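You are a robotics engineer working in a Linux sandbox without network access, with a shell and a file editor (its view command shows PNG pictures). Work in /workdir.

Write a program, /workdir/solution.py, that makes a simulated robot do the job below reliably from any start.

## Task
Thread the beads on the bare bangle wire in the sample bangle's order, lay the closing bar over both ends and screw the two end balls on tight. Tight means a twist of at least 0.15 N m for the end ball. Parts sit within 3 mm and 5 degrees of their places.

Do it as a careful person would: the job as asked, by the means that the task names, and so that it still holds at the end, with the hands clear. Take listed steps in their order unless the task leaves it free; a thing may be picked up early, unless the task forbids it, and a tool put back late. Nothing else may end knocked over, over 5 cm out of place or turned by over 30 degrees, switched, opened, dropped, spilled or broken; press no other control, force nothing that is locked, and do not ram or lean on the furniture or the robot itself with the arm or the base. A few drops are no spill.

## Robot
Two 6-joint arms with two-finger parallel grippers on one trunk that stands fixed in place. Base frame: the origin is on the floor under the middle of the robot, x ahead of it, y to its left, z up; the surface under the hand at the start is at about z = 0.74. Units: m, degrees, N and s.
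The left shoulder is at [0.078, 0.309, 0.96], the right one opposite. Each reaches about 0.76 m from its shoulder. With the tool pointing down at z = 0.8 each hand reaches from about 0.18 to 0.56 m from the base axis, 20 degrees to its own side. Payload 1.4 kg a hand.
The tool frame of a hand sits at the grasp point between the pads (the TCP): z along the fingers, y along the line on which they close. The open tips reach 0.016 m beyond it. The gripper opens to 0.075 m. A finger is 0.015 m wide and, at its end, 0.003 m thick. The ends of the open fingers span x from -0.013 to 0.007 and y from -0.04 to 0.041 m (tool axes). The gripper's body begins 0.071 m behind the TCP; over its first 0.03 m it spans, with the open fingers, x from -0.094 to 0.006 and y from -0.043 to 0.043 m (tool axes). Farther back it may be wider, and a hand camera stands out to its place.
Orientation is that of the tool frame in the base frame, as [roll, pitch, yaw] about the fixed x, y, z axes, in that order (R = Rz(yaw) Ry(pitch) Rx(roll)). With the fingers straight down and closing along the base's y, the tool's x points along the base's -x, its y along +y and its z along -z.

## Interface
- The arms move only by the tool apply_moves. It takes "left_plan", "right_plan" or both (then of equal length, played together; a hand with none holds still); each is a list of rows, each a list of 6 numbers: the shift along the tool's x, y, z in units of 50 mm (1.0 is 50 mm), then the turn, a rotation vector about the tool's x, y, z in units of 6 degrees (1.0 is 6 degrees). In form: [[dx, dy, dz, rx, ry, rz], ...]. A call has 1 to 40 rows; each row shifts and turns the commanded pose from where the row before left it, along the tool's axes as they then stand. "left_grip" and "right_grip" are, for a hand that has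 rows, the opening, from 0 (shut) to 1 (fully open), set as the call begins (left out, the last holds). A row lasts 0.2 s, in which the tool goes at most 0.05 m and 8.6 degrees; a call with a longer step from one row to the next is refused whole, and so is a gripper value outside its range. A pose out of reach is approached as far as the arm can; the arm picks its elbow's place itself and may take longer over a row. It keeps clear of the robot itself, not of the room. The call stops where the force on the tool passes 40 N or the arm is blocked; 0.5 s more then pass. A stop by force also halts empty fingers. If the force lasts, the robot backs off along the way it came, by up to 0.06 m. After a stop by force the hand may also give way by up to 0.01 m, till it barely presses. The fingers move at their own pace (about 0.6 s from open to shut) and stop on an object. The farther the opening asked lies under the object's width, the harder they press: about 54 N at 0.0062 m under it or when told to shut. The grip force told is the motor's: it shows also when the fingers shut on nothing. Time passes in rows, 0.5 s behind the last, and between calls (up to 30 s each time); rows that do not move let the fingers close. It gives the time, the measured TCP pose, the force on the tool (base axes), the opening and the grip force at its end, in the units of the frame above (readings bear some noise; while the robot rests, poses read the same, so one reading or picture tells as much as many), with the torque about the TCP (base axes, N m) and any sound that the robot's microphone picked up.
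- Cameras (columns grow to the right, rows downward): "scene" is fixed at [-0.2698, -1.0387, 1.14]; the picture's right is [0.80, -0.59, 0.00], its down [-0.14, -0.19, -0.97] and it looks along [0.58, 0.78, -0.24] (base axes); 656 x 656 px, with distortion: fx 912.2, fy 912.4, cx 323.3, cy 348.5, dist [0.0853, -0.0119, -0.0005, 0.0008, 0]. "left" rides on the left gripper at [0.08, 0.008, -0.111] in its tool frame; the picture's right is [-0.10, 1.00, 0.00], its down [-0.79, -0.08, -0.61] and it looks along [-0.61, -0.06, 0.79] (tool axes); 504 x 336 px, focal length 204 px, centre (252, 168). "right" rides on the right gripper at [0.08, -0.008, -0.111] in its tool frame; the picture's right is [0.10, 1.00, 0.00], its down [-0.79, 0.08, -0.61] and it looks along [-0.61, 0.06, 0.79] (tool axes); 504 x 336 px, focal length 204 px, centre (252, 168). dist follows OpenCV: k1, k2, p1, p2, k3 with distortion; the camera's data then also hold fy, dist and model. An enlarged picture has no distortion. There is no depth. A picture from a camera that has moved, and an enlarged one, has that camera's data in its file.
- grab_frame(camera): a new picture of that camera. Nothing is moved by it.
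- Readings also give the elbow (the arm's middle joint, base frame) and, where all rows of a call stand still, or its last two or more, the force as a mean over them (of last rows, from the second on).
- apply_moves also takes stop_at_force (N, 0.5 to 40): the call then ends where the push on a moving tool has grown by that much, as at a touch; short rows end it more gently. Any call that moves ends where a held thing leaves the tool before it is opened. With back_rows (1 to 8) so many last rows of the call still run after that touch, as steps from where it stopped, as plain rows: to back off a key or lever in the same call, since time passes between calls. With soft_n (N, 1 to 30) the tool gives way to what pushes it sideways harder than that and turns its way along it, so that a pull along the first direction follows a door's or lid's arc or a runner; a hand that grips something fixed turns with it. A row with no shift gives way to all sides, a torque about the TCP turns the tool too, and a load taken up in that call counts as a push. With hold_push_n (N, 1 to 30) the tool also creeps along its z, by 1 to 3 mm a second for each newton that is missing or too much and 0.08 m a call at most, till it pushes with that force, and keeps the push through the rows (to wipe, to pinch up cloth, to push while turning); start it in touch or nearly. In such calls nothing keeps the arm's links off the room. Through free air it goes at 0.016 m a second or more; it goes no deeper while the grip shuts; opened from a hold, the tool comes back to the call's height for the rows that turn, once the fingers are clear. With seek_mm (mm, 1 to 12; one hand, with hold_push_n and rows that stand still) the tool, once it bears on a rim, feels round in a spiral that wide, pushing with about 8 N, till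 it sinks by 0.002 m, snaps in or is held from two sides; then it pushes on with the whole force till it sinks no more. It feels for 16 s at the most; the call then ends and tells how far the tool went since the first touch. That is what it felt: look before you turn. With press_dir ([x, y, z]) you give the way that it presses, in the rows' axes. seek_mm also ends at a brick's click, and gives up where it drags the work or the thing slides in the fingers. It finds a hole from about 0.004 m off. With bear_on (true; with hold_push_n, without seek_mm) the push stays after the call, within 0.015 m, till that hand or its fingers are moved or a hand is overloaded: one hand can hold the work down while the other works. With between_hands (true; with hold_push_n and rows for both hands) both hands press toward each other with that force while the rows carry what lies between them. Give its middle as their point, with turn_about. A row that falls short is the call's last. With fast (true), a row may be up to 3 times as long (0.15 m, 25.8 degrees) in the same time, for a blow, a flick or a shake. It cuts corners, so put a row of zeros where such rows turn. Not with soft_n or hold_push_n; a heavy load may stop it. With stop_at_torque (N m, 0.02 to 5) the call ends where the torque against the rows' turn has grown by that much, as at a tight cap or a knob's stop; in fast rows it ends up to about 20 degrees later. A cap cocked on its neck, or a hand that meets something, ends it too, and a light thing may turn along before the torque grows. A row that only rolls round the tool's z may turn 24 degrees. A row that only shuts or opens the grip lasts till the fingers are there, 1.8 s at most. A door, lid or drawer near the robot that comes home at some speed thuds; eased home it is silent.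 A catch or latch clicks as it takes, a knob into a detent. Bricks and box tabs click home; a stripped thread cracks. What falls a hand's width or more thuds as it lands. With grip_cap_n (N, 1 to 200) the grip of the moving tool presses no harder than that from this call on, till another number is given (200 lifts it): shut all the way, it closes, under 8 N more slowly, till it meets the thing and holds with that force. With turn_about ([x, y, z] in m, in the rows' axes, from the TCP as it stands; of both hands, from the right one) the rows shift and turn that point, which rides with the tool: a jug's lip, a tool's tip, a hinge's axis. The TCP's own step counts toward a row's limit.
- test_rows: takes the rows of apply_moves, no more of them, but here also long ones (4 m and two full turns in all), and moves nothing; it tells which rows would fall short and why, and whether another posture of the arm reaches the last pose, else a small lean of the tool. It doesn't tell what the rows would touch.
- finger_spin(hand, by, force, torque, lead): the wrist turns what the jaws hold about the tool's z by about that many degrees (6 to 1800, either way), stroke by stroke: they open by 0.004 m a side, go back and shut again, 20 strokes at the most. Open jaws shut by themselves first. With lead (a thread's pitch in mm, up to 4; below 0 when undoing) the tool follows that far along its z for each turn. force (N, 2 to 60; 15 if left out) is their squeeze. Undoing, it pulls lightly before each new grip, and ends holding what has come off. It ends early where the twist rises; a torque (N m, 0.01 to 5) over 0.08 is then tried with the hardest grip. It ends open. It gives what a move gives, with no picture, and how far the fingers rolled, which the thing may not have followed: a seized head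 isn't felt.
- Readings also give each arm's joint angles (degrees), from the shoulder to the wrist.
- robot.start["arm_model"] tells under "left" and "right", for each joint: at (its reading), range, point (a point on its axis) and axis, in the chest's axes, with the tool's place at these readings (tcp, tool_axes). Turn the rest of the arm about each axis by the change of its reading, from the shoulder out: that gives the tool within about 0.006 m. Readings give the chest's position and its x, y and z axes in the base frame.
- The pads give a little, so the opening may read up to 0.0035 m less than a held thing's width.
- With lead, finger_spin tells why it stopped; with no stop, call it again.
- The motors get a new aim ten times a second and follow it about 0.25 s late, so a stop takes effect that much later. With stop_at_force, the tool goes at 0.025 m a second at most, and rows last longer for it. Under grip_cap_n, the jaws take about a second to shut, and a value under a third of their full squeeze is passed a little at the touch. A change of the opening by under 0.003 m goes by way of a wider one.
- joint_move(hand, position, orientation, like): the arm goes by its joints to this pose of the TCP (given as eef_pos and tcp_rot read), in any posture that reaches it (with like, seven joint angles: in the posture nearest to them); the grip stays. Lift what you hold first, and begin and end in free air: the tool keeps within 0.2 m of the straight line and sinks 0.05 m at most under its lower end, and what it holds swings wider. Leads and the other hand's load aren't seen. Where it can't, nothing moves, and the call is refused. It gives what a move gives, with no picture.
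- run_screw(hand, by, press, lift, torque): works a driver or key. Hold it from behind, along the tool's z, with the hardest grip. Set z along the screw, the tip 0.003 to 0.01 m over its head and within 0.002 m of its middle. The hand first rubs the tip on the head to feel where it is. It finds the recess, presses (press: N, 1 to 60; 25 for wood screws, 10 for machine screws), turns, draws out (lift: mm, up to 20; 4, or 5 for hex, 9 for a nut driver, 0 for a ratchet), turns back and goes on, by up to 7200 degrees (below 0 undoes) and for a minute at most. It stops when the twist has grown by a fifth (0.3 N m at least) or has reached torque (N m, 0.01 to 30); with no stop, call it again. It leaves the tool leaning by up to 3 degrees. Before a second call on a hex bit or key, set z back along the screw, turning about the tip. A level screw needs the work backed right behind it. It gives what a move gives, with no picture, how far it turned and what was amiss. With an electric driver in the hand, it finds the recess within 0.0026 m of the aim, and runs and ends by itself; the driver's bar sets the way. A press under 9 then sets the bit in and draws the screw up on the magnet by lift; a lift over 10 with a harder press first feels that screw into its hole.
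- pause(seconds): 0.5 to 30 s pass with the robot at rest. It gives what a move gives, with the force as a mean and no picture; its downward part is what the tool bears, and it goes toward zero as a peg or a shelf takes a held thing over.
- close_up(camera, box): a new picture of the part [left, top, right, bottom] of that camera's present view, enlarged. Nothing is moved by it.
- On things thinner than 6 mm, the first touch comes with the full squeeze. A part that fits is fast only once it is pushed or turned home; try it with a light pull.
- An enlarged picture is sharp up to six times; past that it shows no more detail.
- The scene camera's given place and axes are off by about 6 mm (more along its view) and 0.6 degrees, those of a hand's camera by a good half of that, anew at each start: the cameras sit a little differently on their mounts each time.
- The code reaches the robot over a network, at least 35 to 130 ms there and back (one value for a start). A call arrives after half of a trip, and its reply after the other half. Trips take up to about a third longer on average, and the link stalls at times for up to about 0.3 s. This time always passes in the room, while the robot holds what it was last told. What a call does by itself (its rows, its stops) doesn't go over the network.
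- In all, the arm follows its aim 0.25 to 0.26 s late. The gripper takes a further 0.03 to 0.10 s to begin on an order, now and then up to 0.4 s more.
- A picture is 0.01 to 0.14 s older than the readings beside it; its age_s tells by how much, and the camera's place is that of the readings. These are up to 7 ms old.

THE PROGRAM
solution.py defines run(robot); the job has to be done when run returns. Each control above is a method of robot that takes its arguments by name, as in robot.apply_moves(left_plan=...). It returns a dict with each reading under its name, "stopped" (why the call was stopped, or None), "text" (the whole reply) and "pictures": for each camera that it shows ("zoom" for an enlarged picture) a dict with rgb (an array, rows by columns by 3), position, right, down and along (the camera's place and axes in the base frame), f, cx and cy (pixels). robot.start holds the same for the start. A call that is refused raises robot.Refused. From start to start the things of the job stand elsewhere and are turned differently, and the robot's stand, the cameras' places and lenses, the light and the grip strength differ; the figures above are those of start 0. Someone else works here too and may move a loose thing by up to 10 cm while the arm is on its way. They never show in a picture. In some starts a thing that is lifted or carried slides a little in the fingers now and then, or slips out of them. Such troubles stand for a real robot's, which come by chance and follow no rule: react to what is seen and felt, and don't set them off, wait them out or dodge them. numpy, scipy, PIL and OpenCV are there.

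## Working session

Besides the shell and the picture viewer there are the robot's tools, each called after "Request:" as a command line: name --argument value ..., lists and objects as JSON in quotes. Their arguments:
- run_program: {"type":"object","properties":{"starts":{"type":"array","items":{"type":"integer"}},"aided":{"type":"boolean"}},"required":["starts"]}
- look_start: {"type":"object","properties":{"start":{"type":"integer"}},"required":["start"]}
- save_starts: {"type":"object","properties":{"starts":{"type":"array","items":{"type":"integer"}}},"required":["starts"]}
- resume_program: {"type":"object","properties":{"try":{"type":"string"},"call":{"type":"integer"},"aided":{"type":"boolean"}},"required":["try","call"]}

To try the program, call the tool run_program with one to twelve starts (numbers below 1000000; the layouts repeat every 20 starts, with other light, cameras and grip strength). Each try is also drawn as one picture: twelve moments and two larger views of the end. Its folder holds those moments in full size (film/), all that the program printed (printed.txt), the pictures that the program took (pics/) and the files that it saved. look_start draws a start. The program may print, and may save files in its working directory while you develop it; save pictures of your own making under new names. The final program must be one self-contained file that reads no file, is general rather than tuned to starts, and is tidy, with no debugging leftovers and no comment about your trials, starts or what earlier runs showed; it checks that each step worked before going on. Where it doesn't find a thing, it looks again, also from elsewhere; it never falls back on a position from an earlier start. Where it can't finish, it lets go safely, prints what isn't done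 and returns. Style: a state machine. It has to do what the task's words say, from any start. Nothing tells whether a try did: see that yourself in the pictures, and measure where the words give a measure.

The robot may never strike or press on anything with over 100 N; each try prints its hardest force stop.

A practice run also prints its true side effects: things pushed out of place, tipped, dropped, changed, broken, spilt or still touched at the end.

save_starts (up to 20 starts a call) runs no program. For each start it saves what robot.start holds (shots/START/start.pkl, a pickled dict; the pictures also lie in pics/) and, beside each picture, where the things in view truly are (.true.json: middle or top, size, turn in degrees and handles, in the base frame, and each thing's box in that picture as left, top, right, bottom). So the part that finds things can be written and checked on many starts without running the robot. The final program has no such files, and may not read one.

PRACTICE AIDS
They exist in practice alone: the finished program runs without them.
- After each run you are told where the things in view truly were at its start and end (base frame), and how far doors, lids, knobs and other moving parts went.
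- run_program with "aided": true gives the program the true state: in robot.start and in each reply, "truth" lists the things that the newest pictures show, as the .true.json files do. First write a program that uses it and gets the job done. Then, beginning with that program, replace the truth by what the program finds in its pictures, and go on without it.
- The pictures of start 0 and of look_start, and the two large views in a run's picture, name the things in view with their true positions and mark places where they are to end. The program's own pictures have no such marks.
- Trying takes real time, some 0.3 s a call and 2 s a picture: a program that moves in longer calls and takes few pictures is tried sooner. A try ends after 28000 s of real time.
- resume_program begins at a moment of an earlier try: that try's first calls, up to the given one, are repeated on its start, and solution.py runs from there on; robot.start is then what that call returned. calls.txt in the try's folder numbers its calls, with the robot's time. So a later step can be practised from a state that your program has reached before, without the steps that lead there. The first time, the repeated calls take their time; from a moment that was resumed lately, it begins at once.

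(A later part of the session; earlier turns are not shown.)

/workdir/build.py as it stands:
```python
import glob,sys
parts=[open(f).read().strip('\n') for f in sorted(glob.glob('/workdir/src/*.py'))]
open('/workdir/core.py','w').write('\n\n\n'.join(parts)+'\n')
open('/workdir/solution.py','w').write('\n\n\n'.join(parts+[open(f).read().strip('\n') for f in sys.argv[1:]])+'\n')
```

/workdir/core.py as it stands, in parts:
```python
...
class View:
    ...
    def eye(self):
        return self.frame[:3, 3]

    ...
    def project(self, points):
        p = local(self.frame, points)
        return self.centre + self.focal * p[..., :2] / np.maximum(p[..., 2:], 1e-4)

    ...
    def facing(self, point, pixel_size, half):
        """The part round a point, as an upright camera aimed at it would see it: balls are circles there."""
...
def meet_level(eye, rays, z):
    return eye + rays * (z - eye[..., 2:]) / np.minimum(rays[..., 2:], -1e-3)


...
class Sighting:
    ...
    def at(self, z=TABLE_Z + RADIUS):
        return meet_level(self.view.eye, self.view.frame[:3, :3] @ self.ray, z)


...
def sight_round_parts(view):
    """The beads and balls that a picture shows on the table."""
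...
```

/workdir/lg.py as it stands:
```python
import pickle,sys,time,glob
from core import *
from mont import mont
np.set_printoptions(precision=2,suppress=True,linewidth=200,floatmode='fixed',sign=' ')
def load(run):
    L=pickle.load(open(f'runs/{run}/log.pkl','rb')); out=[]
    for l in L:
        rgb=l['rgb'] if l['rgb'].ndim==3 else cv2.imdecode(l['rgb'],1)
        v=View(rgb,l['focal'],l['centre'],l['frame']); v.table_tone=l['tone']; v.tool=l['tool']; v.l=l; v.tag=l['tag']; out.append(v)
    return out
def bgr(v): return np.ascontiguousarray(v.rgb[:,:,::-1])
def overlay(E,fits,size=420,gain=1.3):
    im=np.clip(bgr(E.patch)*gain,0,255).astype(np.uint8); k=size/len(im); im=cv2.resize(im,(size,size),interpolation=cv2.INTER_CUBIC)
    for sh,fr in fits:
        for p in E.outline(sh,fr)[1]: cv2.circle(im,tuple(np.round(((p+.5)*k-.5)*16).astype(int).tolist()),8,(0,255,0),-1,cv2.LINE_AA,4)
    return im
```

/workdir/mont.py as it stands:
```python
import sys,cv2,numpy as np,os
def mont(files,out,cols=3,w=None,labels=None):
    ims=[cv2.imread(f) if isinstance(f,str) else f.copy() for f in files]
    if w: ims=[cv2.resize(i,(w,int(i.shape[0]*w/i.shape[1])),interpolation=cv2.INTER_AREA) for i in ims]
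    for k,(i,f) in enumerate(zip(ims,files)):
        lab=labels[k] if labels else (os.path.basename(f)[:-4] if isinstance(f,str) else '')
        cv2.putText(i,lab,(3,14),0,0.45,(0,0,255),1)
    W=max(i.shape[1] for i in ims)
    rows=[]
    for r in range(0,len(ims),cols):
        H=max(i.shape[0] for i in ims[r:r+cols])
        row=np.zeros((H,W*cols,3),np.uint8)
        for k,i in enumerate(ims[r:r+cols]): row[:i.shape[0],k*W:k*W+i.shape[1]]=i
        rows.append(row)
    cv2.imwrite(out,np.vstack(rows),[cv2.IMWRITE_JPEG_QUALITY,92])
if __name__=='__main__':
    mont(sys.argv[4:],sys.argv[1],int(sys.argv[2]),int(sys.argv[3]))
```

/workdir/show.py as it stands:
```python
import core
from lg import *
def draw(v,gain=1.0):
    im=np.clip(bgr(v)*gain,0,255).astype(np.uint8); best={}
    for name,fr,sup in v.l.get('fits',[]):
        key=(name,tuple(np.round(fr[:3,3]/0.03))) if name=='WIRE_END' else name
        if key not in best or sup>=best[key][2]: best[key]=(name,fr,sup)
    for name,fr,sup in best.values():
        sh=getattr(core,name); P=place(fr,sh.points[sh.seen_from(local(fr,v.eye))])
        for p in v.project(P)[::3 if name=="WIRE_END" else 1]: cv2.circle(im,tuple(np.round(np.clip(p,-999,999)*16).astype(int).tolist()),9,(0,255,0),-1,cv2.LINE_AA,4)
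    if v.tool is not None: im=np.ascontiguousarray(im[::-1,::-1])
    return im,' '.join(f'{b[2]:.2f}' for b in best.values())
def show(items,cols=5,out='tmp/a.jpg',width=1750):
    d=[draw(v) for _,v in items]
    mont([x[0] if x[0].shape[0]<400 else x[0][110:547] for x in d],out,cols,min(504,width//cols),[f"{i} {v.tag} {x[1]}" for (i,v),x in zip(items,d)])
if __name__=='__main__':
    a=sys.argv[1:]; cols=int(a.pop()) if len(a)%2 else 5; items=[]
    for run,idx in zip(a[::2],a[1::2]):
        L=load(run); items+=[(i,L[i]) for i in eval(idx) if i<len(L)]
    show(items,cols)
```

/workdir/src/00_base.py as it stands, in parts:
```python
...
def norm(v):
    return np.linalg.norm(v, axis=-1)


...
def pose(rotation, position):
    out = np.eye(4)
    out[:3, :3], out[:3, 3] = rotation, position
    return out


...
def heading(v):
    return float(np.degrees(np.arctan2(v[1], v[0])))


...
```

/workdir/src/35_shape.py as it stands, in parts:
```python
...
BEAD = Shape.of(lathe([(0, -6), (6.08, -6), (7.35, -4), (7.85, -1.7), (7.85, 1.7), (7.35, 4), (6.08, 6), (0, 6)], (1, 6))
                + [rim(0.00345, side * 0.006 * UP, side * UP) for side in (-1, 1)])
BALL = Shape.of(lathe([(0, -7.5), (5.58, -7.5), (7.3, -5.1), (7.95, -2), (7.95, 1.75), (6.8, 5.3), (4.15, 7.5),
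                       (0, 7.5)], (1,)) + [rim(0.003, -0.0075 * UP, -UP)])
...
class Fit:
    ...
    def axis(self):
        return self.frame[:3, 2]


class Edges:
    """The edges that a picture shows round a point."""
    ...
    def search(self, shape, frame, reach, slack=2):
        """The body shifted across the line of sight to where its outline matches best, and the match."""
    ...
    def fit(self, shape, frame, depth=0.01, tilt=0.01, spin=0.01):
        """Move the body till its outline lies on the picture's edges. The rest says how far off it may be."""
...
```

Request:
run_program --starts '[1,2,3,6,7,8,11,15,16,17]' --aided true

```text
start 1: the program ran to its end; ended at 88 s after 78 calls; force stops 0; side effects: none; picture: runs/014_start1/film.png
truly, at the start (base frame, m): teal bead middle [0.531, -0.195, 0.753], turned 175.0 degrees; white bead middle [0.351, -0.433, 0.746], turned 75.0 degrees; pink bead middle [0.382, 0.038, 0.746], turned 178.0 degrees; yellow bead middle [0.391, -0.218, 0.746], turned 144.0 degrees; white bead middle [0.577, -0.106, 0.746], turned 179.0 degrees; purple bead middle [0.65, -0.038, 0.746], turned -70.0 degrees; teal bead middle [0.462, -0.466, 0.746], turned 108.0 degrees; white bead middle [0.746, 0.225, 0.746], turned -71.0 degrees; pink bead middle [0.692, 0.32, 0.746], turned 156.0 degrees; yellow bead middle [0.579, 0.14, 0.753], turned 77.0 degrees; white bead middle [0.696, -0.121, 0.746], turned 42.0 degrees; purple bead middle [0.443, 0.304, 0.746], turned 25.0 degrees; closing bar middle [0.505, 0.366, 0.758], turned -109.0 degrees; end ball middle [0.395, 0.164, 0.747], turned 144.0 degrees; end ball middle [0.346, -0.208, 0.747], turned 151.0 degrees; red bead middle [0.451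, -0.171, 0.753], turned -90.0 degrees
truly, at the end (base frame, m): teal bead middle [0.531, -0.195, 0.753], turned 175.0 degrees; white bead middle [0.351, -0.433, 0.746], turned 75.0 degrees; pink bead middle [0.382, 0.038, 0.746], turned 178.0 degrees; yellow bead middle [0.391, -0.218, 0.746], turned 144.0 degrees; white bead middle [0.577, -0.106, 0.746], turned 179.0 degrees; purple bead middle [0.65, -0.038, 0.746], turned -70.0 degrees; teal bead middle [0.462, -0.466, 0.746], turned 108.0 degrees; white bead middle [0.746, 0.225, 0.746], turned -71.0 degrees; pink bead middle [0.692, 0.32, 0.746], turned 156.0 degrees; yellow bead middle [0.579, 0.14, 0.753], turned 77.0 degrees; white bead middle [0.696, -0.121, 0.746], turned 42.0 degrees; purple bead middle [0.443, 0.304, 0.746], turned 25.0 degrees; closing bar middle [0.505, 0.366, 0.758], turned -109.0 degrees; end ball middle [0.395, 0.164, 0.747], turned 144.0 degrees; end ball middle [0.346, -0.208, 0.747], turned 151.0 degrees; orange bead middle [0.454, -0.277, 0.753], turned -90.0 degrees
[496.00 -48.00]

start 2: the program ran to its end; ended at 86 s after 76 calls; force stops 0; side effects: none; picture: runs/014_start2/film.png
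truly, at the start (base frame, m): teal bead middle [0.415, -0.102, 0.746], turned 154.0 degrees; white bead middle [0.303, -0.26, 0.746], turned 110.0 degrees; pink bead middle [0.421, 0.224, 0.753], turned 165.0 degrees; yellow bead middle [0.358, -0.059, 0.746], turned -53.0 degrees; white bead middle [0.297, -0.166, 0.746], turned 36.0 degrees; purple bead middle [0.468, 0.228, 0.753], turned -27.0 degrees; teal bead middle [0.571, -0.233, 0.753], turned 70.0 degrees; white bead middle [0.32, -0.004, 0.746], turned -117.0 degrees; pink bead middle [0.326, 0.132, 0.746], turned -139.0 degrees; yellow bead middle [0.376, 0.276, 0.746], turned -7.0 degrees; white bead middle [0.682, -0.108, 0.746], turned 140.0 degrees; purple bead middle [0.613, -0.006, 0.746], turned -169.0 degrees; closing bar middle [0.522, 0.387, 0.758], turned -103.0 degrees; end ball middle [0.613, -0.084, 0.747], turned 85.0 degrees; end ball middle [0.613, -0.181, 0.747], turned 77.0 degrees; blue bead middle [0.497, 0.179, 0.753], turned -85.0 degrees
truly, at the end (base frame, m): teal bead middle [0.415, -0.102, 0.746], turned 154.0 degrees; white bead middle [0.303, -0.26, 0.746], turned 110.0 degrees; pink bead middle [0.421, 0.224, 0.753], turned 165.0 degrees; yellow bead middle [0.358, -0.059, 0.746], turned -53.0 degrees; white bead middle [0.297, -0.166, 0.746], turned 36.0 degrees; purple bead middle [0.468, 0.228, 0.753], turned -27.0 degrees; teal bead middle [0.571, -0.233, 0.753], turned 70.0 degrees; white bead middle [0.32, -0.004, 0.746], turned -117.0 degrees; pink bead middle [0.326, 0.132, 0.746], turned -139.0 degrees; yellow bead middle [0.376, 0.276, 0.746], turned -7.0 degrees; white bead middle [0.682, -0.108, 0.746], turned 140.0 degrees; purple bead middle [0.613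, -0.006, 0.746], turned -169.0 degrees; closing bar middle [0.522, 0.387, 0.758], turned -103.0 degrees; end ball middle [0.613, -0.084, 0.747], turned 85.0 degrees; end ball middle [0.613, -0.181, 0.747], turned 77.0 degrees; orange bead middle [0.454, -0.277, 0.753], turned -90.0 degrees
[487.00 -52.00]

start 3: the program ran to its end; ended at 91 s after 76 calls; force stops 0; side effects: none; picture: runs/014_start3/film.png
truly, at the start (base frame, m): teal bead middle [0.566, -0.222, 0.753], turned -134.0 degrees; white bead middle [0.55, -0.026, 0.748], turned -3.0 degrees; pink bead middle [0.624, 0.532, 0.746], turned -139.0 degrees; yellow bead middle [0.656, 0.073, 0.746], turned 148.0 degrees; white bead middle [0.368, -0.022, 0.746], turned -83.0 degrees; purple bead middle [0.365, -0.064, 0.746], turned -26.0 degrees; teal bead middle [0.323, -0.113, 0.746], turned -31.0 degrees; white bead middle [0.514, 0.133, 0.753], turned -151.0 degrees; pink bead middle [0.383, 0.022, 0.746], turned 89.0 degrees; yellow bead middle [0.385, 0.307, 0.746], turned 96.0 degrees; white bead middle [0.445, -0.123, 0.753], turned 28.0 degrees; purple bead middle [0.613, 0.301, 0.753], turned -157.0 degrees; closing bar middle [0.488, 0.434, 0.758], turned -85.0 degrees; end ball middle [0.284, 0.125, 0.747], turned -132.0 degrees; end ball middle [0.56, -0.117, 0.754], turned -136.0 degrees; bare bangle wire middle [0.498, 0.05, 0.821], turned -90.0 degrees
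truly, at the end (base frame, m): teal bead middle [0.566, -0.222, 0.753], turned -134.0 degrees; white bead middle [0.55, -0.026, 0.748], turned -3.0 degrees; pink bead middle [0.624, 0.532, 0.746], turned -139.0 degrees; yellow bead middle [0.656, 0.073, 0.746], turned 148.0 degrees; white bead middle [0.368, -0.022, 0.746], turned -83.0 degrees; purple bead middle [0.365, -0.064, 0.746], turned -26.0 degrees; teal bead middle [0.323, -0.113, 0.746], turned -31.0 degrees; white bead middle [0.514, 0.133, 0.753], turned -151.0 degrees; pink bead middle [0.383, 0.022, 0.746], turned 89.0 degrees; yellow bead middle [0.385, 0.307, 0.746], turned 96.0 degrees; white bead middle [0.445, -0.123, 0.753], turned 28.0 degrees; purple bead middle [0.613, 0.301, 0.753], turned -157.0 degrees; closing bar middle [0.488, 0.434, 0.758], turned -85.0 degrees; end ball middle [0.284, 0.125, 0.747], turned -132.0 degrees; end ball middle [0.56, -0.117, 0.754], turned -136.0 degrees; small parts board middle [0.488, 0.434, 0.748], turned -85.0 degrees
[ 497.00   53.00]

start 6: the program ran to its end; ended at 87 s after 76 calls; force stops 0; side effects: none; picture: runs/014_start6/film.png
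truly, at the start (base frame, m): teal bead middle [0.59, -0.29, 0.753], turned -131.0 degrees; white bead middle [0.373, -0.279, 0.746], turned -29.0 degrees; pink bead middle [0.803, 0.261, 0.746], turned 65.0 degrees; yellow bead middle [0.585, -0.199, 0.753], turned 49.0 degrees; white bead middle [0.59, -0.127, 0.748], turned 178.0 degrees; purple bead middle [0.477, 0.047, 0.753], turned 121.0 degrees; teal bead middle [0.414, -0.057, 0.746], turned -17.0 degrees; white bead middle [0.46, 0.299, 0.746], turned 106.0 degrees; pink bead middle [0.507, 0.116, 0.753], turned 76.0 degrees; yellow bead middle [0.345, -0.068, 0.746], turned 163.0 degrees; white bead middle [0.372, -0.325, 0.746], turned -175.0 degrees; purple bead middle [0.668, 0.042, 0.746], turned -87.0 degrees; closing bar middle [0.464, 0.391, 0.758], turned -102.0 degrees; end ball middle [0.378, 0.1, 0.747], turned -122.0 degrees; end ball middle [0.385, -0.147, 0.747], turned 4.0 degrees; red bead middle [0.488, -0.175, 0.753], turned -89.0 degrees
truly, at the end (base frame, m): teal bead middle [0.59, -0.29, 0.753], turned -131.0 degrees; white bead middle [0.373, -0.279, 0.746], turned -29.0 degrees; pink bead middle [0.803, 0.261, 0.746], turned 65.0 degrees; yellow bead middle [0.585, -0.199, 0.753], turned 49.0 degrees; white bead middle [0.59, -0.127, 0.748], turned 178.0 degrees; purple bead middle [0.477, 0.047, 0.753], turned 121.0 degrees; teal bead middle [0.414, -0.057, 0.746], turned -17.0 degrees; pink bead middle [0.507, 0.116, 0.753], turned 76.0 degrees; yellow bead middle [0.345, -0.068, 0.746], turned 163.0 degrees; white bead middle [0.372, -0.325, 0.746], turned -175.0 degrees; purple bead middle [0.668, 0.042, 0.746], turned -87.0 degrees; closing bar middle [0.464, 0.391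, 0.758], turned -102.0 degrees; end ball middle [0.378, 0.1, 0.747], turned -122.0 degrees; end ball middle [0.385, -0.147, 0.747], turned 4.0 degrees; small parts board middle [0.464, 0.391, 0.748], turned -102.0 degrees; orange bead middle [0.492, -0.281, 0.753], turned -89.0 degrees
[539.79 -58.49]

start 7: the program ran to its end; ended at 85 s after 76 calls; force stops 0; side effects: none; picture: runs/014_start7/film.png
truly, at the start (base frame, m): teal bead middle [0.308, -0.237, 0.746], turned -103.0 degrees; white bead middle [0.576, -0.255, 0.753], turned -122.0 degrees; pink bead middle [0.415, -0.024, 0.746], turned 133.0 degrees; yellow bead middle [0.69, -0.328, 0.746], turned 57.0 degrees; white bead middle [0.682, 0.015, 0.746], turned 50.0 degrees; purple bead middle [0.352, 0.317, 0.746], turned 39.0 degrees; teal bead middle [0.368, -0.297, 0.746], turned -44.0 degrees; white bead middle [0.714, 0.062, 0.746], turned 110.0 degrees; pink bead middle [0.346, 0.002, 0.746], turned 38.0 degrees; yellow bead middle [0.408, 0.223, 0.746], turned 150.0 degrees; white bead middle [0.496, -0.344, 0.753], turned -109.0 degrees; purple bead middle [0.581, 0.09, 0.753], turned 112.0 degrees; closing bar middle [0.417, 0.389, 0.758], turned -104.0 degrees; end ball middle [0.506, 0.019, 0.748], turned 8.0 degrees; end ball middle [0.592, -0.11, 0.747], turned 78.0 degrees; red bead middle [0.451, -0.171, 0.753], turned -90.0 degrees
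truly, at the end (base frame, m): teal bead middle [0.308, -0.237, 0.746], turned -103.0 degrees; white bead middle [0.576, -0.255, 0.753], turned -122.0 degrees; pink bead middle [0.415, -0.024, 0.746], turned 133.0 degrees; yellow bead middle [0.69, -0.328, 0.746], turned 57.0 degrees; white bead middle [0.682, 0.015, 0.746], turned 50.0 degrees; purple bead middle [0.352, 0.317, 0.746], turned 39.0 degrees; teal bead middle [0.368, -0.297, 0.746], turned -44.0 degrees; pink bead middle [0.346, 0.002, 0.746], turned 38.0 degrees; yellow bead middle [0.408, 0.223, 0.746], turned 150.0 degrees; white bead middle [0.496, -0.344, 0.753], turned -109.0 degrees; purple bead middle [0.581, 0.09, 0.753], turned 112.0 degrees; closing bar middle [0.417, 0.389, 0.758], turned -104.0 degrees; end ball middle [0.506, 0.019, 0.748], turned 8.0 degrees; end ball middle [0.592, -0.11, 0.747], turned 78.0 degrees; small parts board middle [0.417, 0.389, 0.748], turned -104.0 degrees; orange bead middle [0.454, -0.277, 0.753], turned -90.0 degrees
[489.88 -60.03]

start 8: the program ran to its end; ended at 94 s after 78 calls; force stops 0; side effects: none; picture: runs/014_start8/film.png
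truly, at the start (base frame, m): teal bead middle [0.54, -0.381, 0.746], turned 52.0 degrees; white bead middle [0.413, -0.04, 0.746], turned 62.0 degrees; pink bead middle [0.585, 0.287, 0.746], turned 75.0 degrees; yellow bead middle [0.498, -0.282, 0.753], turned -174.0 degrees; white bead middle [0.398, -0.206, 0.746], turned 76.0 degrees; purple bead middle [0.464, 0.276, 0.748], turned -54.0 degrees; teal bead middle [0.619, -0.044, 0.746], turned 109.0 degrees; white bead middle [0.634, 0.012, 0.746], turned 165.0 degrees; pink bead middle [0.419, 0.11, 0.753], turned -159.0 degrees; yellow bead middle [0.3, -0.033, 0.746], turned -52.0 degrees; white bead middle [0.649, -0.159, 0.746], turned 13.0 degrees; purple bead middle [0.577, 0.044, 0.753], turned 60.0 degrees; closing bar middle [0.438, 0.377, 0.758], turned -105.0 degrees; end ball middle [0.272, 0.119, 0.747], turned 31.0 degrees; end ball middle [0.29, -0.166, 0.747], turned 5.0 degrees; red bead middle [0.463, -0.156, 0.753], turned -90.0 degrees
truly, at the end (base frame, m): teal bead middle [0.54, -0.381, 0.746], turned 52.0 degrees; white bead middle [0.413, -0.04, 0.746], turned 62.0 degrees; pink bead middle [0.585, 0.287, 0.746], turned 75.0 degrees; yellow bead middle [0.498, -0.282, 0.753], turned -174.0 degrees; white bead middle [0.398, -0.206, 0.746], turned 76.0 degrees; purple bead middle [0.464, 0.276, 0.748], turned -54.0 degrees; teal bead middle [0.619, -0.044, 0.746], turned 109.0 degrees; white bead middle [0.634, 0.012, 0.746], turned 165.0 degrees; pink bead middle [0.419, 0.11, 0.753], turned -159.0 degrees; yellow bead middle [0.3, -0.033, 0.746], turned -52.0 degrees; white bead middle [0.649, -0.159, 0.746], turned 13.0 degrees; purple bead middle [0.577, 0.044, 0.753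], turned 60.0 degrees; closing bar middle [0.438, 0.377, 0.758], turned -105.0 degrees; end ball middle [0.272, 0.119, 0.747], turned 31.0 degrees; end ball middle [0.29, -0.166, 0.747], turned 5.0 degrees; small parts board middle [0.438, 0.377, 0.748], turned -105.0 degrees
[496.00 -50.00]

start 11: the program ran to its end; ended at 86 s after 76 calls; force stops 0; side effects: none; picture: runs/014_start11/film.png
truly, at the start (base frame, m): teal bead middle [0.66, 0.061, 0.746], turned 101.0 degrees; white bead middle [0.58, -0.337, 0.746], turned -9.0 degrees; pink bead middle [0.282, 0.326, 0.746], turned 151.0 degrees; yellow bead middle [0.434, -0.237, 0.753], turned -101.0 degrees; white bead middle [0.349, -0.018, 0.746], turned -166.0 degrees; purple bead middle [0.38, 0.297, 0.746], turned 44.0 degrees; teal bead middle [0.582, 0.086, 0.746], turned 39.0 degrees; white bead middle [0.541, 0.19, 0.753], turned -87.0 degrees; pink bead middle [0.647, 0.458, 0.746], turned -77.0 degrees; yellow bead middle [0.433, 0.212, 0.748], turned -98.0 degrees; white bead middle [0.363, -0.16, 0.746], turned -166.0 degrees; purple bead middle [0.386, 0.044, 0.746], turned 62.0 degrees; closing bar middle [0.536, 0.476, 0.758], turned -84.0 degrees; end ball middle [0.591, 0.229, 0.754], turned 131.0 degrees; end ball middle [0.613, -0.033, 0.747], turned -138.0 degrees; red bead middle [0.448, -0.069, 0.753], turned -84.0 degrees
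truly, at the end (base frame, m): teal bead middle [0.66, 0.061, 0.746], turned 101.0 degrees; white bead middle [0.58, -0.337, 0.746], turned -9.0 degrees; pink bead middle [0.282, 0.326, 0.746], turned 151.0 degrees; yellow bead middle [0.434, -0.237, 0.753], turned -101.0 degrees; white bead middle [0.349, -0.018, 0.746], turned -166.0 degrees; purple bead middle [0.38, 0.297, 0.746], turned 44.0 degrees; teal bead middle [0.582, 0.086, 0.746], turned 39.0 degrees; white bead middle [0.541, 0.19, 0.753], turned -87.0 degrees; pink bead middle [0.647, 0.458, 0.746], turned -77.0 degrees; yellow bead middle [0.433, 0.212, 0.748], turned -98.0 degrees; white bead middle [0.363, -0.16, 0.746], turned -166.0 degrees; purple bead middle [0.386, 0.044, 0.746], turned 62.0 degrees; closing bar middle [0.536, 0.476, 0.758], turned -84.0 degrees; end ball middle [0.591, 0.229, 0.754], turned 131.0 degrees; end ball middle [0.613, -0.033, 0.747], turned -138.0 degrees; orange bead middle [0.461, -0.175, 0.753], turned -84.0 degrees
[ 495.50   53.50]

start 15: the program ran to its end; ended at 90 s after 76 calls; force stops 0; side effects: none; picture: runs/014_start15/film.png
truly, at the start (base frame, m): teal bead middle [0.374, -0.328, 0.746], turned -31.0 degrees; white bead middle [0.685, -0.287, 0.746], turned -169.0 degrees; pink bead middle [0.381, 0.137, 0.746], turned 86.0 degrees; yellow bead middle [0.634, -0.333, 0.746], turned -14.0 degrees; white bead middle [0.396, -0.293, 0.746], turned -81.0 degrees; purple bead middle [0.372, 0.035, 0.746], turned -31.0 degrees; teal bead middle [0.546, -0.368, 0.753], turned -86.0 degrees; white bead middle [0.595, -0.099, 0.746], turned 83.0 degrees; pink bead middle [0.681, -0.001, 0.746], turned -178.0 degrees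; yellow bead middle [0.335, 0.213, 0.746], turned -120.0 degrees; white bead middle [0.568, -0.404, 0.753], turned 119.0 degrees; purple bead middle [0.585, -0.058, 0.746], turned 36.0 degrees; closing bar middle [0.525, 0.343, 0.758], turned -120.0 degrees; end ball middle [0.292, -0.022, 0.747], turned -34.0 degrees; end ball middle [0.378, -0.35, 0.748], turned -86.0 degrees; red bead middle [0.451, -0.221, 0.753], turned -90.0 degrees
truly, at the end (base frame, m): teal bead middle [0.374, -0.328, 0.746], turned -31.0 degrees; white bead middle [0.685, -0.287, 0.746], turned -169.0 degrees; pink bead middle [0.381, 0.137, 0.746], turned 86.0 degrees; yellow bead middle [0.634, -0.333, 0.746], turned -14.0 degrees; white bead middle [0.396, -0.293, 0.746], turned -81.0 degrees; purple bead middle [0.372, 0.035, 0.746], turned -31.0 degrees; teal bead middle [0.546, -0.368, 0.753], turned -86.0 degrees; white bead middle [0.595, -0.099, 0.746], turned 83.0 degrees; pink bead middle [0.681, -0.001, 0.746], turned -178.0 degrees; yellow bead middle [0.335, 0.213, 0.746], turned -120.0 degrees; white bead middle [0.568, -0.404, 0.753], turned 119.0 degrees; purple bead middle [0.585, -0.058, 0.746], turned 36.0 degrees; closing bar middle [0.525, 0.343, 0.758], turned -120.0 degrees; end ball middle [0.292, -0.022, 0.747], turned -34.0 degrees; end ball middle [0.378, -0.35, 0.748], turned -86.0 degrees; orange bead middle [0.454, -0.327, 0.753], turned -90.0 degrees
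[ 487.50 -103.50]

start 16: the program ran to its end; ended at 88 s after 78 calls; force stops 0; side effects: none; picture: runs/014_start16/film.png
truly, at the start (base frame, m): teal bead middle [0.354, -0.058, 0.746], turned 9.0 degrees; white bead middle [0.44, -0.255, 0.748], turned 168.0 degrees; pink bead middle [0.32, 0.416, 0.746], turned -76.0 degrees; yellow bead middle [0.632, 0.044, 0.746], turned -128.0 degrees; white bead middle [0.29, -0.088, 0.746], turned -87.0 degrees; purple bead middle [0.549, 0.252, 0.753], turned -145.0 degrees; teal bead middle [0.378, -0.144, 0.746], turned -174.0 degrees; white bead middle [0.64, 0.184, 0.746], turned 1.0 degrees; pink bead middle [0.402, 0.332, 0.748], turned -107.0 degrees; yellow bead middle [0.409, 0.382, 0.746], turned -73.0 degrees; white bead middle [0.541, -0.245, 0.753], turned 131.0 degrees; purple bead middle [0.684, 0.359, 0.746], turned 138.0 degrees; closing bar middle [0.549, 0.474, 0.758], turned -96.0 degrees; end ball middle [0.284, 0.128, 0.747], turned -77.0 degrees; end ball middle [0.633, -0.064, 0.747], turned 111.0 degrees; blue bead middle [0.501, 0.277, 0.753], turned -90.0 degrees
truly, at the end (base frame, m): teal bead middle [0.354, -0.058, 0.746], turned 9.0 degrees; white bead middle [0.44, -0.255, 0.748], turned 168.0 degrees; pink bead middle [0.32, 0.416, 0.746], turned -76.0 degrees; yellow bead middle [0.632, 0.044, 0.746], turned -128.0 degrees; white bead middle [0.29, -0.088, 0.746], turned -87.0 degrees; purple bead middle [0.549, 0.252, 0.753], turned -145.0 degrees; teal bead middle [0.378, -0.144, 0.746], turned -174.0 degrees; white bead middle [0.64, 0.184, 0.746], turned 1.0 degrees; pink bead middle [0.402, 0.332, 0.748], turned -107.0 degrees; yellow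 bead middle [0.409, 0.382, 0.746], turned -73.0 degrees; white bead middle [0.541, -0.245, 0.753], turned 131.0 degrees; purple bead middle [0.684, 0.359, 0.746], turned 138.0 degrees; closing bar middle [0.549, 0.474, 0.758], turned -96.0 degrees; end ball middle [0.284, 0.128, 0.747], turned -77.0 degrees; end ball middle [0.633, -0.064, 0.747], turned 111.0 degrees; blue bead middle [0.501, 0.277, 0.753], turned -90.0 degrees
[ 494.00   57.00]

start 17: the program ran to its end; ended at 88 s after 78 calls; force stops 0; side effects: none; picture: runs/014_start17/film.png
truly, at the start (base frame, m): teal bead middle [0.558, -0.238, 0.753], turned -120.0 degrees; white bead middle [0.492, -0.4, 0.746], turned 99.0 degrees; pink bead middle [0.67, 0.069, 0.746], turned -15.0 degrees; yellow bead middle [0.38, -0.147, 0.746], turned -175.0 degrees; white bead middle [0.391, -0.013, 0.746], turned 152.0 degrees; purple bead middle [0.429, -0.104, 0.746], turned -5.0 degrees; teal bead middle [0.348, -0.32, 0.746], turned -29.0 degrees; white bead middle [0.69, 0.205, 0.746], turned 106.0 degrees; pink bead middle [0.574, 0.271, 0.748], turned 179.0 degrees; yellow bead middle [0.388, 0.256, 0.746], turned -137.0 degrees; white bead middle [0.463, -0.113, 0.746], turned -68.0 degrees; purple bead middle [0.629, 0.157, 0.753], turned 25.0 degrees; closing bar middle [0.605, 0.35, 0.758], turned -93.0 degrees; end ball middle [0.434, 0.114, 0.747], turned 44.0 degrees; end ball middle [0.689, -0.193, 0.747], turned 90.0 degrees; bead dish middle [0.528, 0.516, 0.76], turned -90.0 degrees
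truly, at the end (base frame, m): teal bead middle [0.558, -0.238, 0.753], turned -120.0 degrees; white bead middle [0.492, -0.4, 0.746], turned 99.0 degrees; pink bead middle [0.67, 0.069, 0.746], turned -15.0 degrees; yellow bead middle [0.38, -0.147, 0.746], turned -175.0 degrees; white bead middle [0.391, -0.013, 0.746], turned 152.0 degrees; purple bead middle [0.429, -0.104, 0.746], turned -5.0 degrees; teal bead middle [0.348, -0.32, 0.746], turned -29.0 degrees; white bead middle [0.69, 0.205, 0.746], turned 106.0 degrees; pink bead middle [0.574, 0.271, 0.748], turned 179.0 degrees; yellow bead middle [0.388, 0.256, 0.746], turned -137.0 degrees; white bead middle [0.463, -0.113, 0.746], turned -68.0 degrees; purple bead middle [0.629, 0.157, 0.753], turned 25.0 degrees; closing bar middle [0.605, 0.35, 0.758], turned -93.0 degrees; end ball middle [0.434, 0.114, 0.747], turned 44.0 degrees; end ball middle [0.689, -0.193, 0.747], turned 90.0 degrees; orange bead middle [0.504, -0.277, 0.753], turned -90.0 degrees
[541.40 -58.80]
```

```bash
cd /workdir && cat > an20.py <<'E'
from lg import *
ims=[];lab=[]
for s in (1,2,3,6,7,8,11,15,16,17):
    L=load(f'014_start{s}')
    for v in L[28:]:
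        t=v.l.get('truth')
        if t and 'bar' not in t['name'] and (t['tilt'] not in(0,180) or 'ball' in t['name']):
            X=np.array(t['centre']); ims.append(bgr(v.facing(X,0.00028,80))); lab.append(f"{s} {t['name'][:5]} {t['tilt']}")
mont(ims,'tmp/b.jpg',11,160,lab)
ims=[]
for s in (1,7,16):
    L=load(f'014_start{s}'); ims+=[bgr(v)[::-1,::-1].copy() for v in L[28:] if v.tag in('closing bar','wire','stand')][:4]
mont(ims,'tmp/c.jpg',4,440)
cv2.imwrite('tmp/a.jpg',np.vstack([cv2.imread('tmp/b.jpg'),cv2.imread('tmp/c.jpg')]))
E
python3 an20.py
```

```text
(no output)
```

View /workdir/tmp/a.jpg

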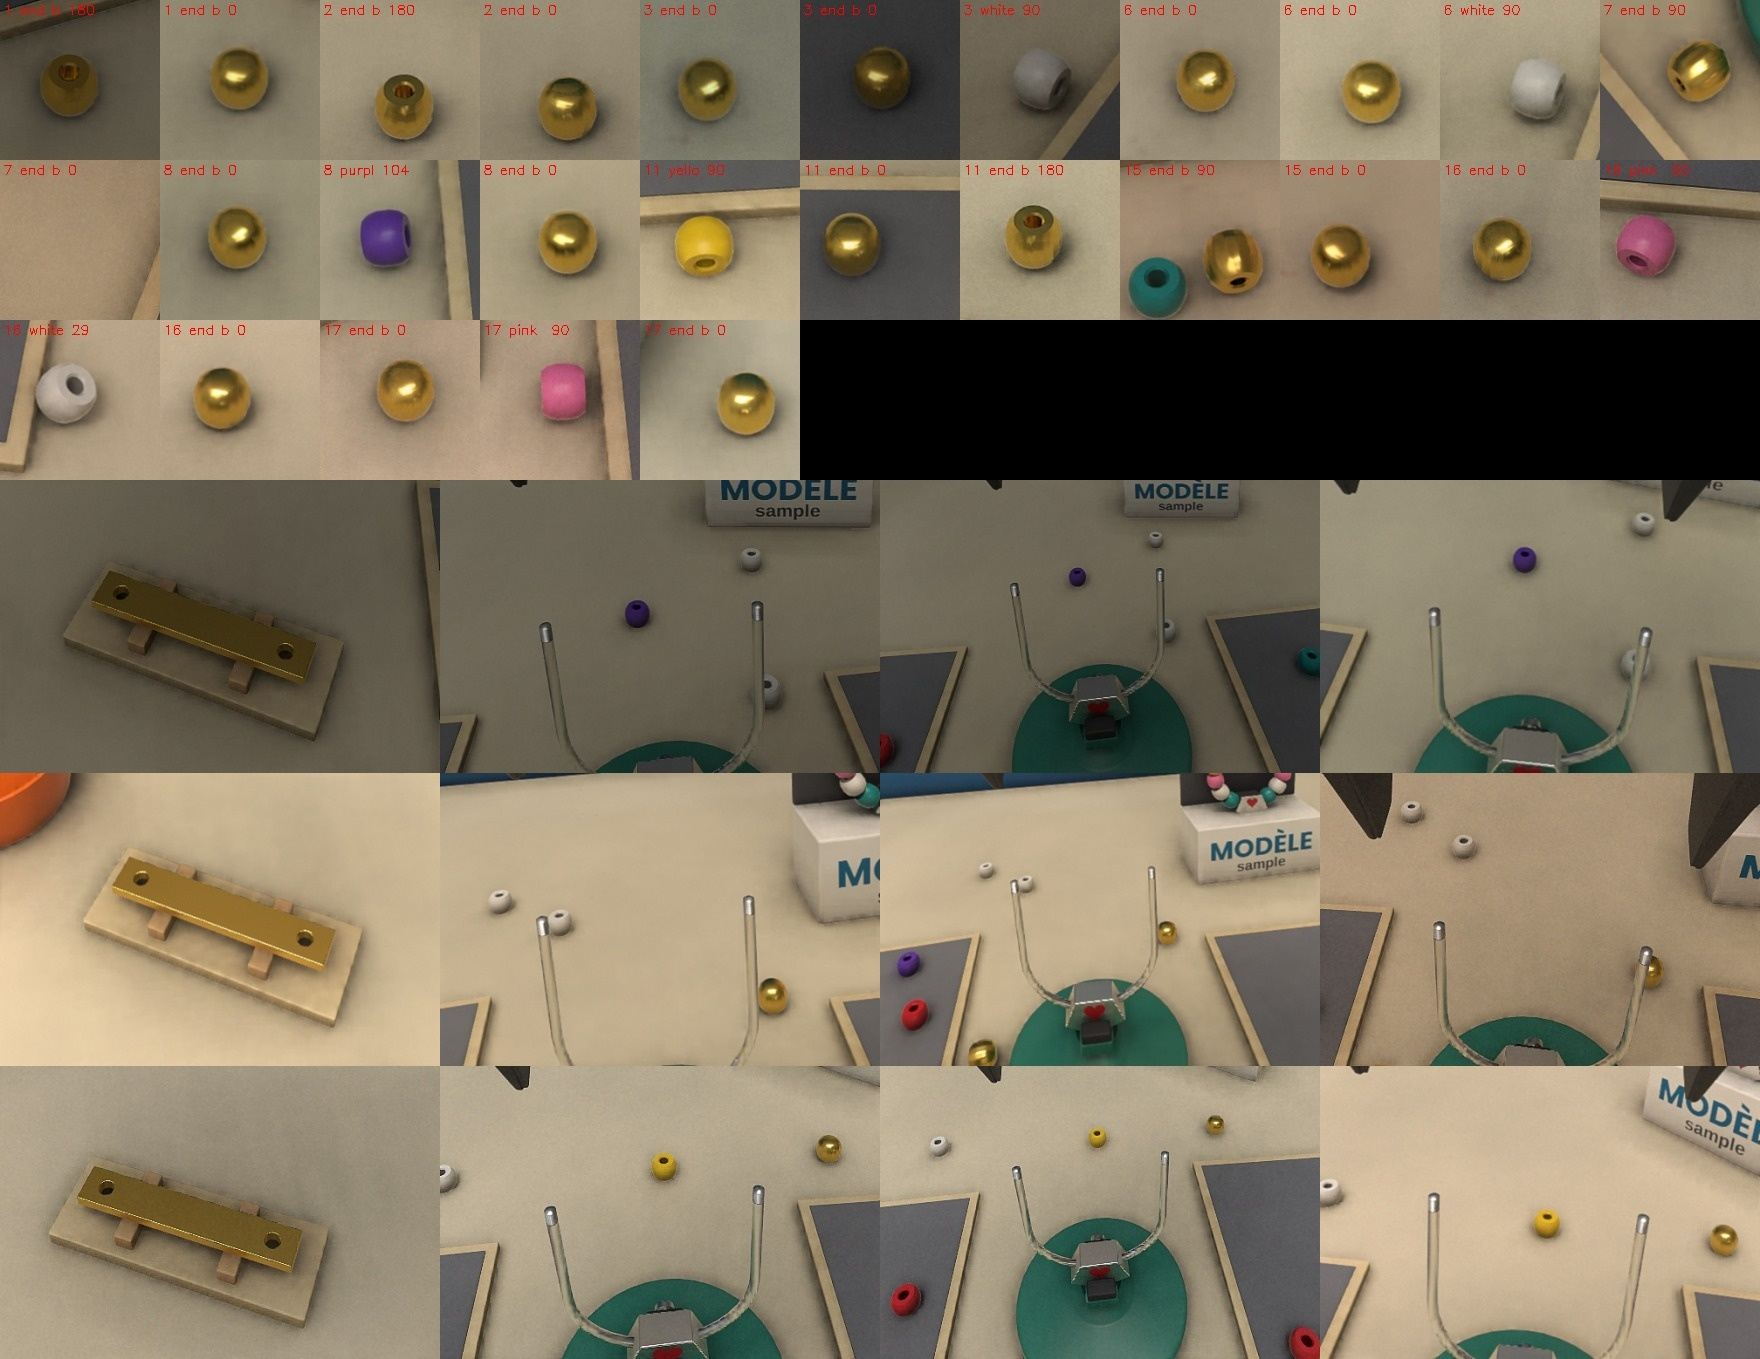

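```bash
cd /workdir && cat runs/014_start*/trace.txt | head; python3 - <<'E'
p='src/35_shape.py'; s=open(p).read()
s+='''
    def find(self, shape, frames, reach, keep=1, **leeway):
        """The best fit that comes of several guesses, each of which may be off by the reach."""
        found = sorted((self.search(shape, frame, reach) for frame in frames), key=lambda f: -f[1])
        return max((self.fit(shape, frame, **leeway) for frame, _ in found[:keep]), key=lambda f: f.support)
'''
open(p,'w').write(s)
E
python3 build.py; cat > an21.py <<'E'
from lg import *
def tilted(yaw,tilt): return Rotation.from_euler('ZY',[yaw,tilt],degrees=True).as_matrix()
def pose_round(view,kind,point,ps=0.00015):
    shape=BALL if kind=='ball' else BEAD
    E=Edges(view,point,0.012,ps)
    out=[]
    for name,Rs in (('up',[np.eye(3)]),('down',[tilted(0,180)]),('lie',[tilted(y,90) for y in range(0,360,15)]),('lean',[tilted(y,t) for y in range(0,360,30) for t in (30,60,120,150)])):
        fits=[E.fit(shape,E.search(shape,pose(R,point),0.0015)[0],tilt=10) for R in Rs]
        out.append(max(fits,key=lambda f:f.support))
    return out,E
if __name__=='__main__':
  for s in (1,2,3,6,7,8,11,15,16,17):
    L=load(f'014_start{s}'); off=[]
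    for i,v in enumerate(L):
        t=v.l.get('truth')
        if not t or 'bar' in t['name']: continue
        X=np.array(t['centre']); S=[g for g in sight_round_parts(v) if norm(g.at()-X)<0.02]
        if not S: print(s,i,t['name'],'NOT SEEN',v.project(X),[(g.kind,g.at()) for g in sight_round_parts(v)]); continue
        g=min(S,key=lambda g:norm(g.at()-X)); k=t['name'].split()[0].replace('end','ball')
        F,E=pose_round(v,k,g.at(X[2])); b=max(F,key=lambda f:f.support); off.append(b.position-X)
        tilt=np.degrees(np.arccos(b.axis[2]))
        if k=='ball' or t['tilt'] not in(0,180) or g.kind!=k or 8<tilt<172 or b.support<.6:
            print(s,i,k,g.kind,t['tilt'],'->',round(tilt),round(heading(b.axis)),np.array([f.support for f in F]),[round(np.degrees(np.arccos(f.axis[2]))) for f in F])
    print('   off',np.mean(off,0)*1e3,np.std(off,0)*1e3)
E
time python3 an21.py
```

```text
1 29 ball yellow 180 -> 27 -20 [ 0.69  0.74  0.77  0.80] [5, 177, 85, 27]
1 38 ball ball 0 -> 62 -155 [ 0.76  0.56  0.75  0.81] [11, 175, 102, 62]
   off [-0.88  1.30 -0.44] [ 5.43  3.34  7.10]
2 34 ball ball 180 -> 177 -150 [ 0.64  0.77  0.75  0.76] [8, 177, 92, 21]
2 38 ball ball 0 -> 12 146 [ 0.81  0.65  0.80  0.88] [9, 176, 90, 12]
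   off [-10.98  -3.61   2.45] [ 4.68  2.95  7.12]
3 29 ball ball 0 -> 40 137 [ 0.59  0.44  0.68  0.70] [8, 178, 83, 40]
3 37 ball ball 0 -> 21 30 [ 0.85  0.62  0.81  0.89] [4, 177, 91, 21]
3 39 white white 90 -> 89 88 [ 0.40  0.40  0.76  0.48] [4, 176, 89, 151]
   off [ 1.18  2.02 -0.13] [ 5.54  3.33  8.20]
6 28 ball ball 0 -> 102 146 [ 0.72  0.52  0.84  0.80] [8, 178, 102, 56]
6 37 ball ball 0 -> 101 -149 [ 0.73  0.52  0.81  0.77] [5, 175, 101, 65]
6 38 white white 90 -> 89 88 [ 0.37  0.37  0.66  0.43] [7, 173, 89, 23]
6 40 teal teal 0 -> 20 2 [ 0.58  0.58  0.53  0.61] [2, 178, 92, 20]
   off [-2.29 -4.11  0.28] [ 4.93  2.83  9.54]
7 28 white white 0 -> 4 -10 [ 0.59  0.59  0.46  0.45] [4, 176, 97, 120]
7 29 ball ball 90 -> 91 -82 [ 0.67  0.34  0.70  0.67] [16, 169, 91, 58]
7 40 end ball NOT SEEN [ 254.72  170.40] []
   off [-3.15 -6.28  0.66] [ 6.29  3.01  7.06]
8 29 ball ball 0 -> 18 -36 [ 0.64  0.49  0.78  0.81] [8, 177, 94, 18]
8 30 purple purple 104 -> 104 86 [ 0.34  0.34  0.65  0.84] [6, 174, 101, 104]
8 37 ball ball 0 -> 101 -150 [ 0.72  0.53  0.88  0.82] [7, 176, 101, 65]
   off [-0.40 -1.42  0.10] [ 4.70  3.07  7.72]
11 31 yellow yellow 90 -> 90 -9 [ 0.42  0.42  0.68  0.50] [3, 177, 90, 24]
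11 32 ball ball 0 -> 68 174 [ 0.89  0.47  0.89  0.93] [10, 178, 88, 68]
11 39 ball yellow 180 -> 94 -151 [ 0.64  0.76  0.78  0.77] [7, 178, 94, 21]
   off [-1.11  2.61  2.72] [ 4.21  3.44  7.17]
15 34 ball ball 90 -> 12 12 [ 0.72  0.42  0.71  0.73] [13, 171, 91, 12]
15 40 ball ball 0 -> 10 157 [ 0.78  0.54  0.75  0.82] [9, 175, 100, 10]
   off [-8.79 -6.32  0.86] [ 4.70  3.07  7.08]
16 29 ball ball 0 -> 21 -23 [ 0.58  0.48  0.77  0.80] [4, 178, 102, 21]
16 31 pink pink 90 -> 90 163 [ 0.44  0.44  0.84  0.50] [2, 178, 90, 116]
16 36 white white 29 -> 150 91 [ 0.31  0.31  0.54  0.83] [2, 178, 82, 150]
16 40 ball ball 0 -> 79 -155 [ 0.72  0.57  0.86  0.81] [4, 177, 79, 74]
   off [ 0.12  6.29 -0.82] [ 4.34  3.62  7.55]
17 28 ball ball 0 -> 2 72 [ 0.73  0.44  0.75  0.81] [13, 177, 90, 2]
17 31 pink pink 90 -> 90 89 [ 0.37  0.37  0.92  0.44] [7, 173, 90, 29]
17 38 ball ball 0 -> 9 115 [ 0.84  0.57  0.84  0.85] [7, 176, 92, 9]
   off [ 1.07 -5.48 -0.30] [ 4.72  2.87  7.16]
real	1m11.434s
user	1m11.469s
sys	0m0.116s
```

```bash
cd /workdir && python3 show.py 014_start7 "range(36,44)" 4; tail -32 runs/014_start7/calls.txt | cut -c1-200 | head -22; cat > an22.py <<'E'
from an21 import *
for s in (3,11):
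    L=load(f'014_start{s}')
    for i,v in enumerate(L):
        t=v.l.get('truth')
        if not t or 'bar' in t['name'] or t['tilt']: continue
        X=np.array(t['centre']); sh=BALL if 'ball' in t['name'] else BEAD
        f=Edges(v,X,0.025,0.00015).find(sh,[pose(np.eye(3),X)],0.012)
        print(t['name'],(f.position-X)*1e3,(meet_level(v.eye,f.position-v.eye,X[2])-X)*1e3,round(f.support,2))
E
python3 an22.py
```

```text
45 31.5 s close_up
46 34.0 s apply_moves
47 50.3 s apply_moves
48 50.4 s close_up
49 51.9 s apply_moves
50 52.0 s close_up
51 53.6 s apply_moves
52 53.9 s close_up
53 56.2 s apply_moves
54 56.3 s close_up
55 58.0 s apply_moves
56 58.1 s close_up
57 61.9 s apply_moves
58 62.0 s close_up
59 62.0 s close_up
60 65.4 s apply_moves
61 67.0 s apply_moves
62 67.0 s close_up
63 68.8 s apply_moves
64 68.9 s close_up
65 71.7 s apply_moves
66 71.7 s close_up
yellow bead [11.25  0.65 -8.60] [ 1.53  4.10  0.00] 0.64
end ball [ 3.62  1.63 -7.68] [ 0.18  4.30  0.00] 0.75
white bead [-5.56  6.89 10.18] [ 0.05  5.09  0.00] 0.74
yellow bead [ 4.26  8.14 -6.08] [ 0.78  7.88  0.00] 0.65
teal bead [ 5.43  1.70 -7.50] [ 1.15  1.04  0.00] 0.73
white bead [-5.72 -1.29 11.36] [ 0.36  1.46  0.00] 0.75
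end ball [ 2.00 -0.06 -1.39] [ 1.24 -0.34  0.00] 0.84
teal bead [ 2.79  3.00 -4.19] [ 0.81  1.58  0.00] 0.66
white bead [-5.09 -1.45 12.12] [ 0.17  3.34  0.00] 0.76
teal bead [ 4.78  2.32 -5.72] [ 0.26  3.99  0.00] 0.82
teal bead [ 4.15  2.72 -5.50] [-0.05  4.40  0.00] 0.77
white bead [-5.78  8.36 10.51] [ 0.12  7.25  0.00] 0.79
end ball [ 1.93  7.84 -2.97] [ 0.22  8.00  0.00] 0.81
white bead [-2.84  2.68  8.15] [ 1.91  2.40  0.00] 0.78
yellow bead [-3.44 -0.13  8.58] [ 1.48  0.73  0.00] 0.56
white bead [-5.13 -2.05  9.49] [-0.14  0.26  0.00] 0.81
white bead [-6.61 -2.47 10.54] [-2.29  1.85  0.00] 0.79
```

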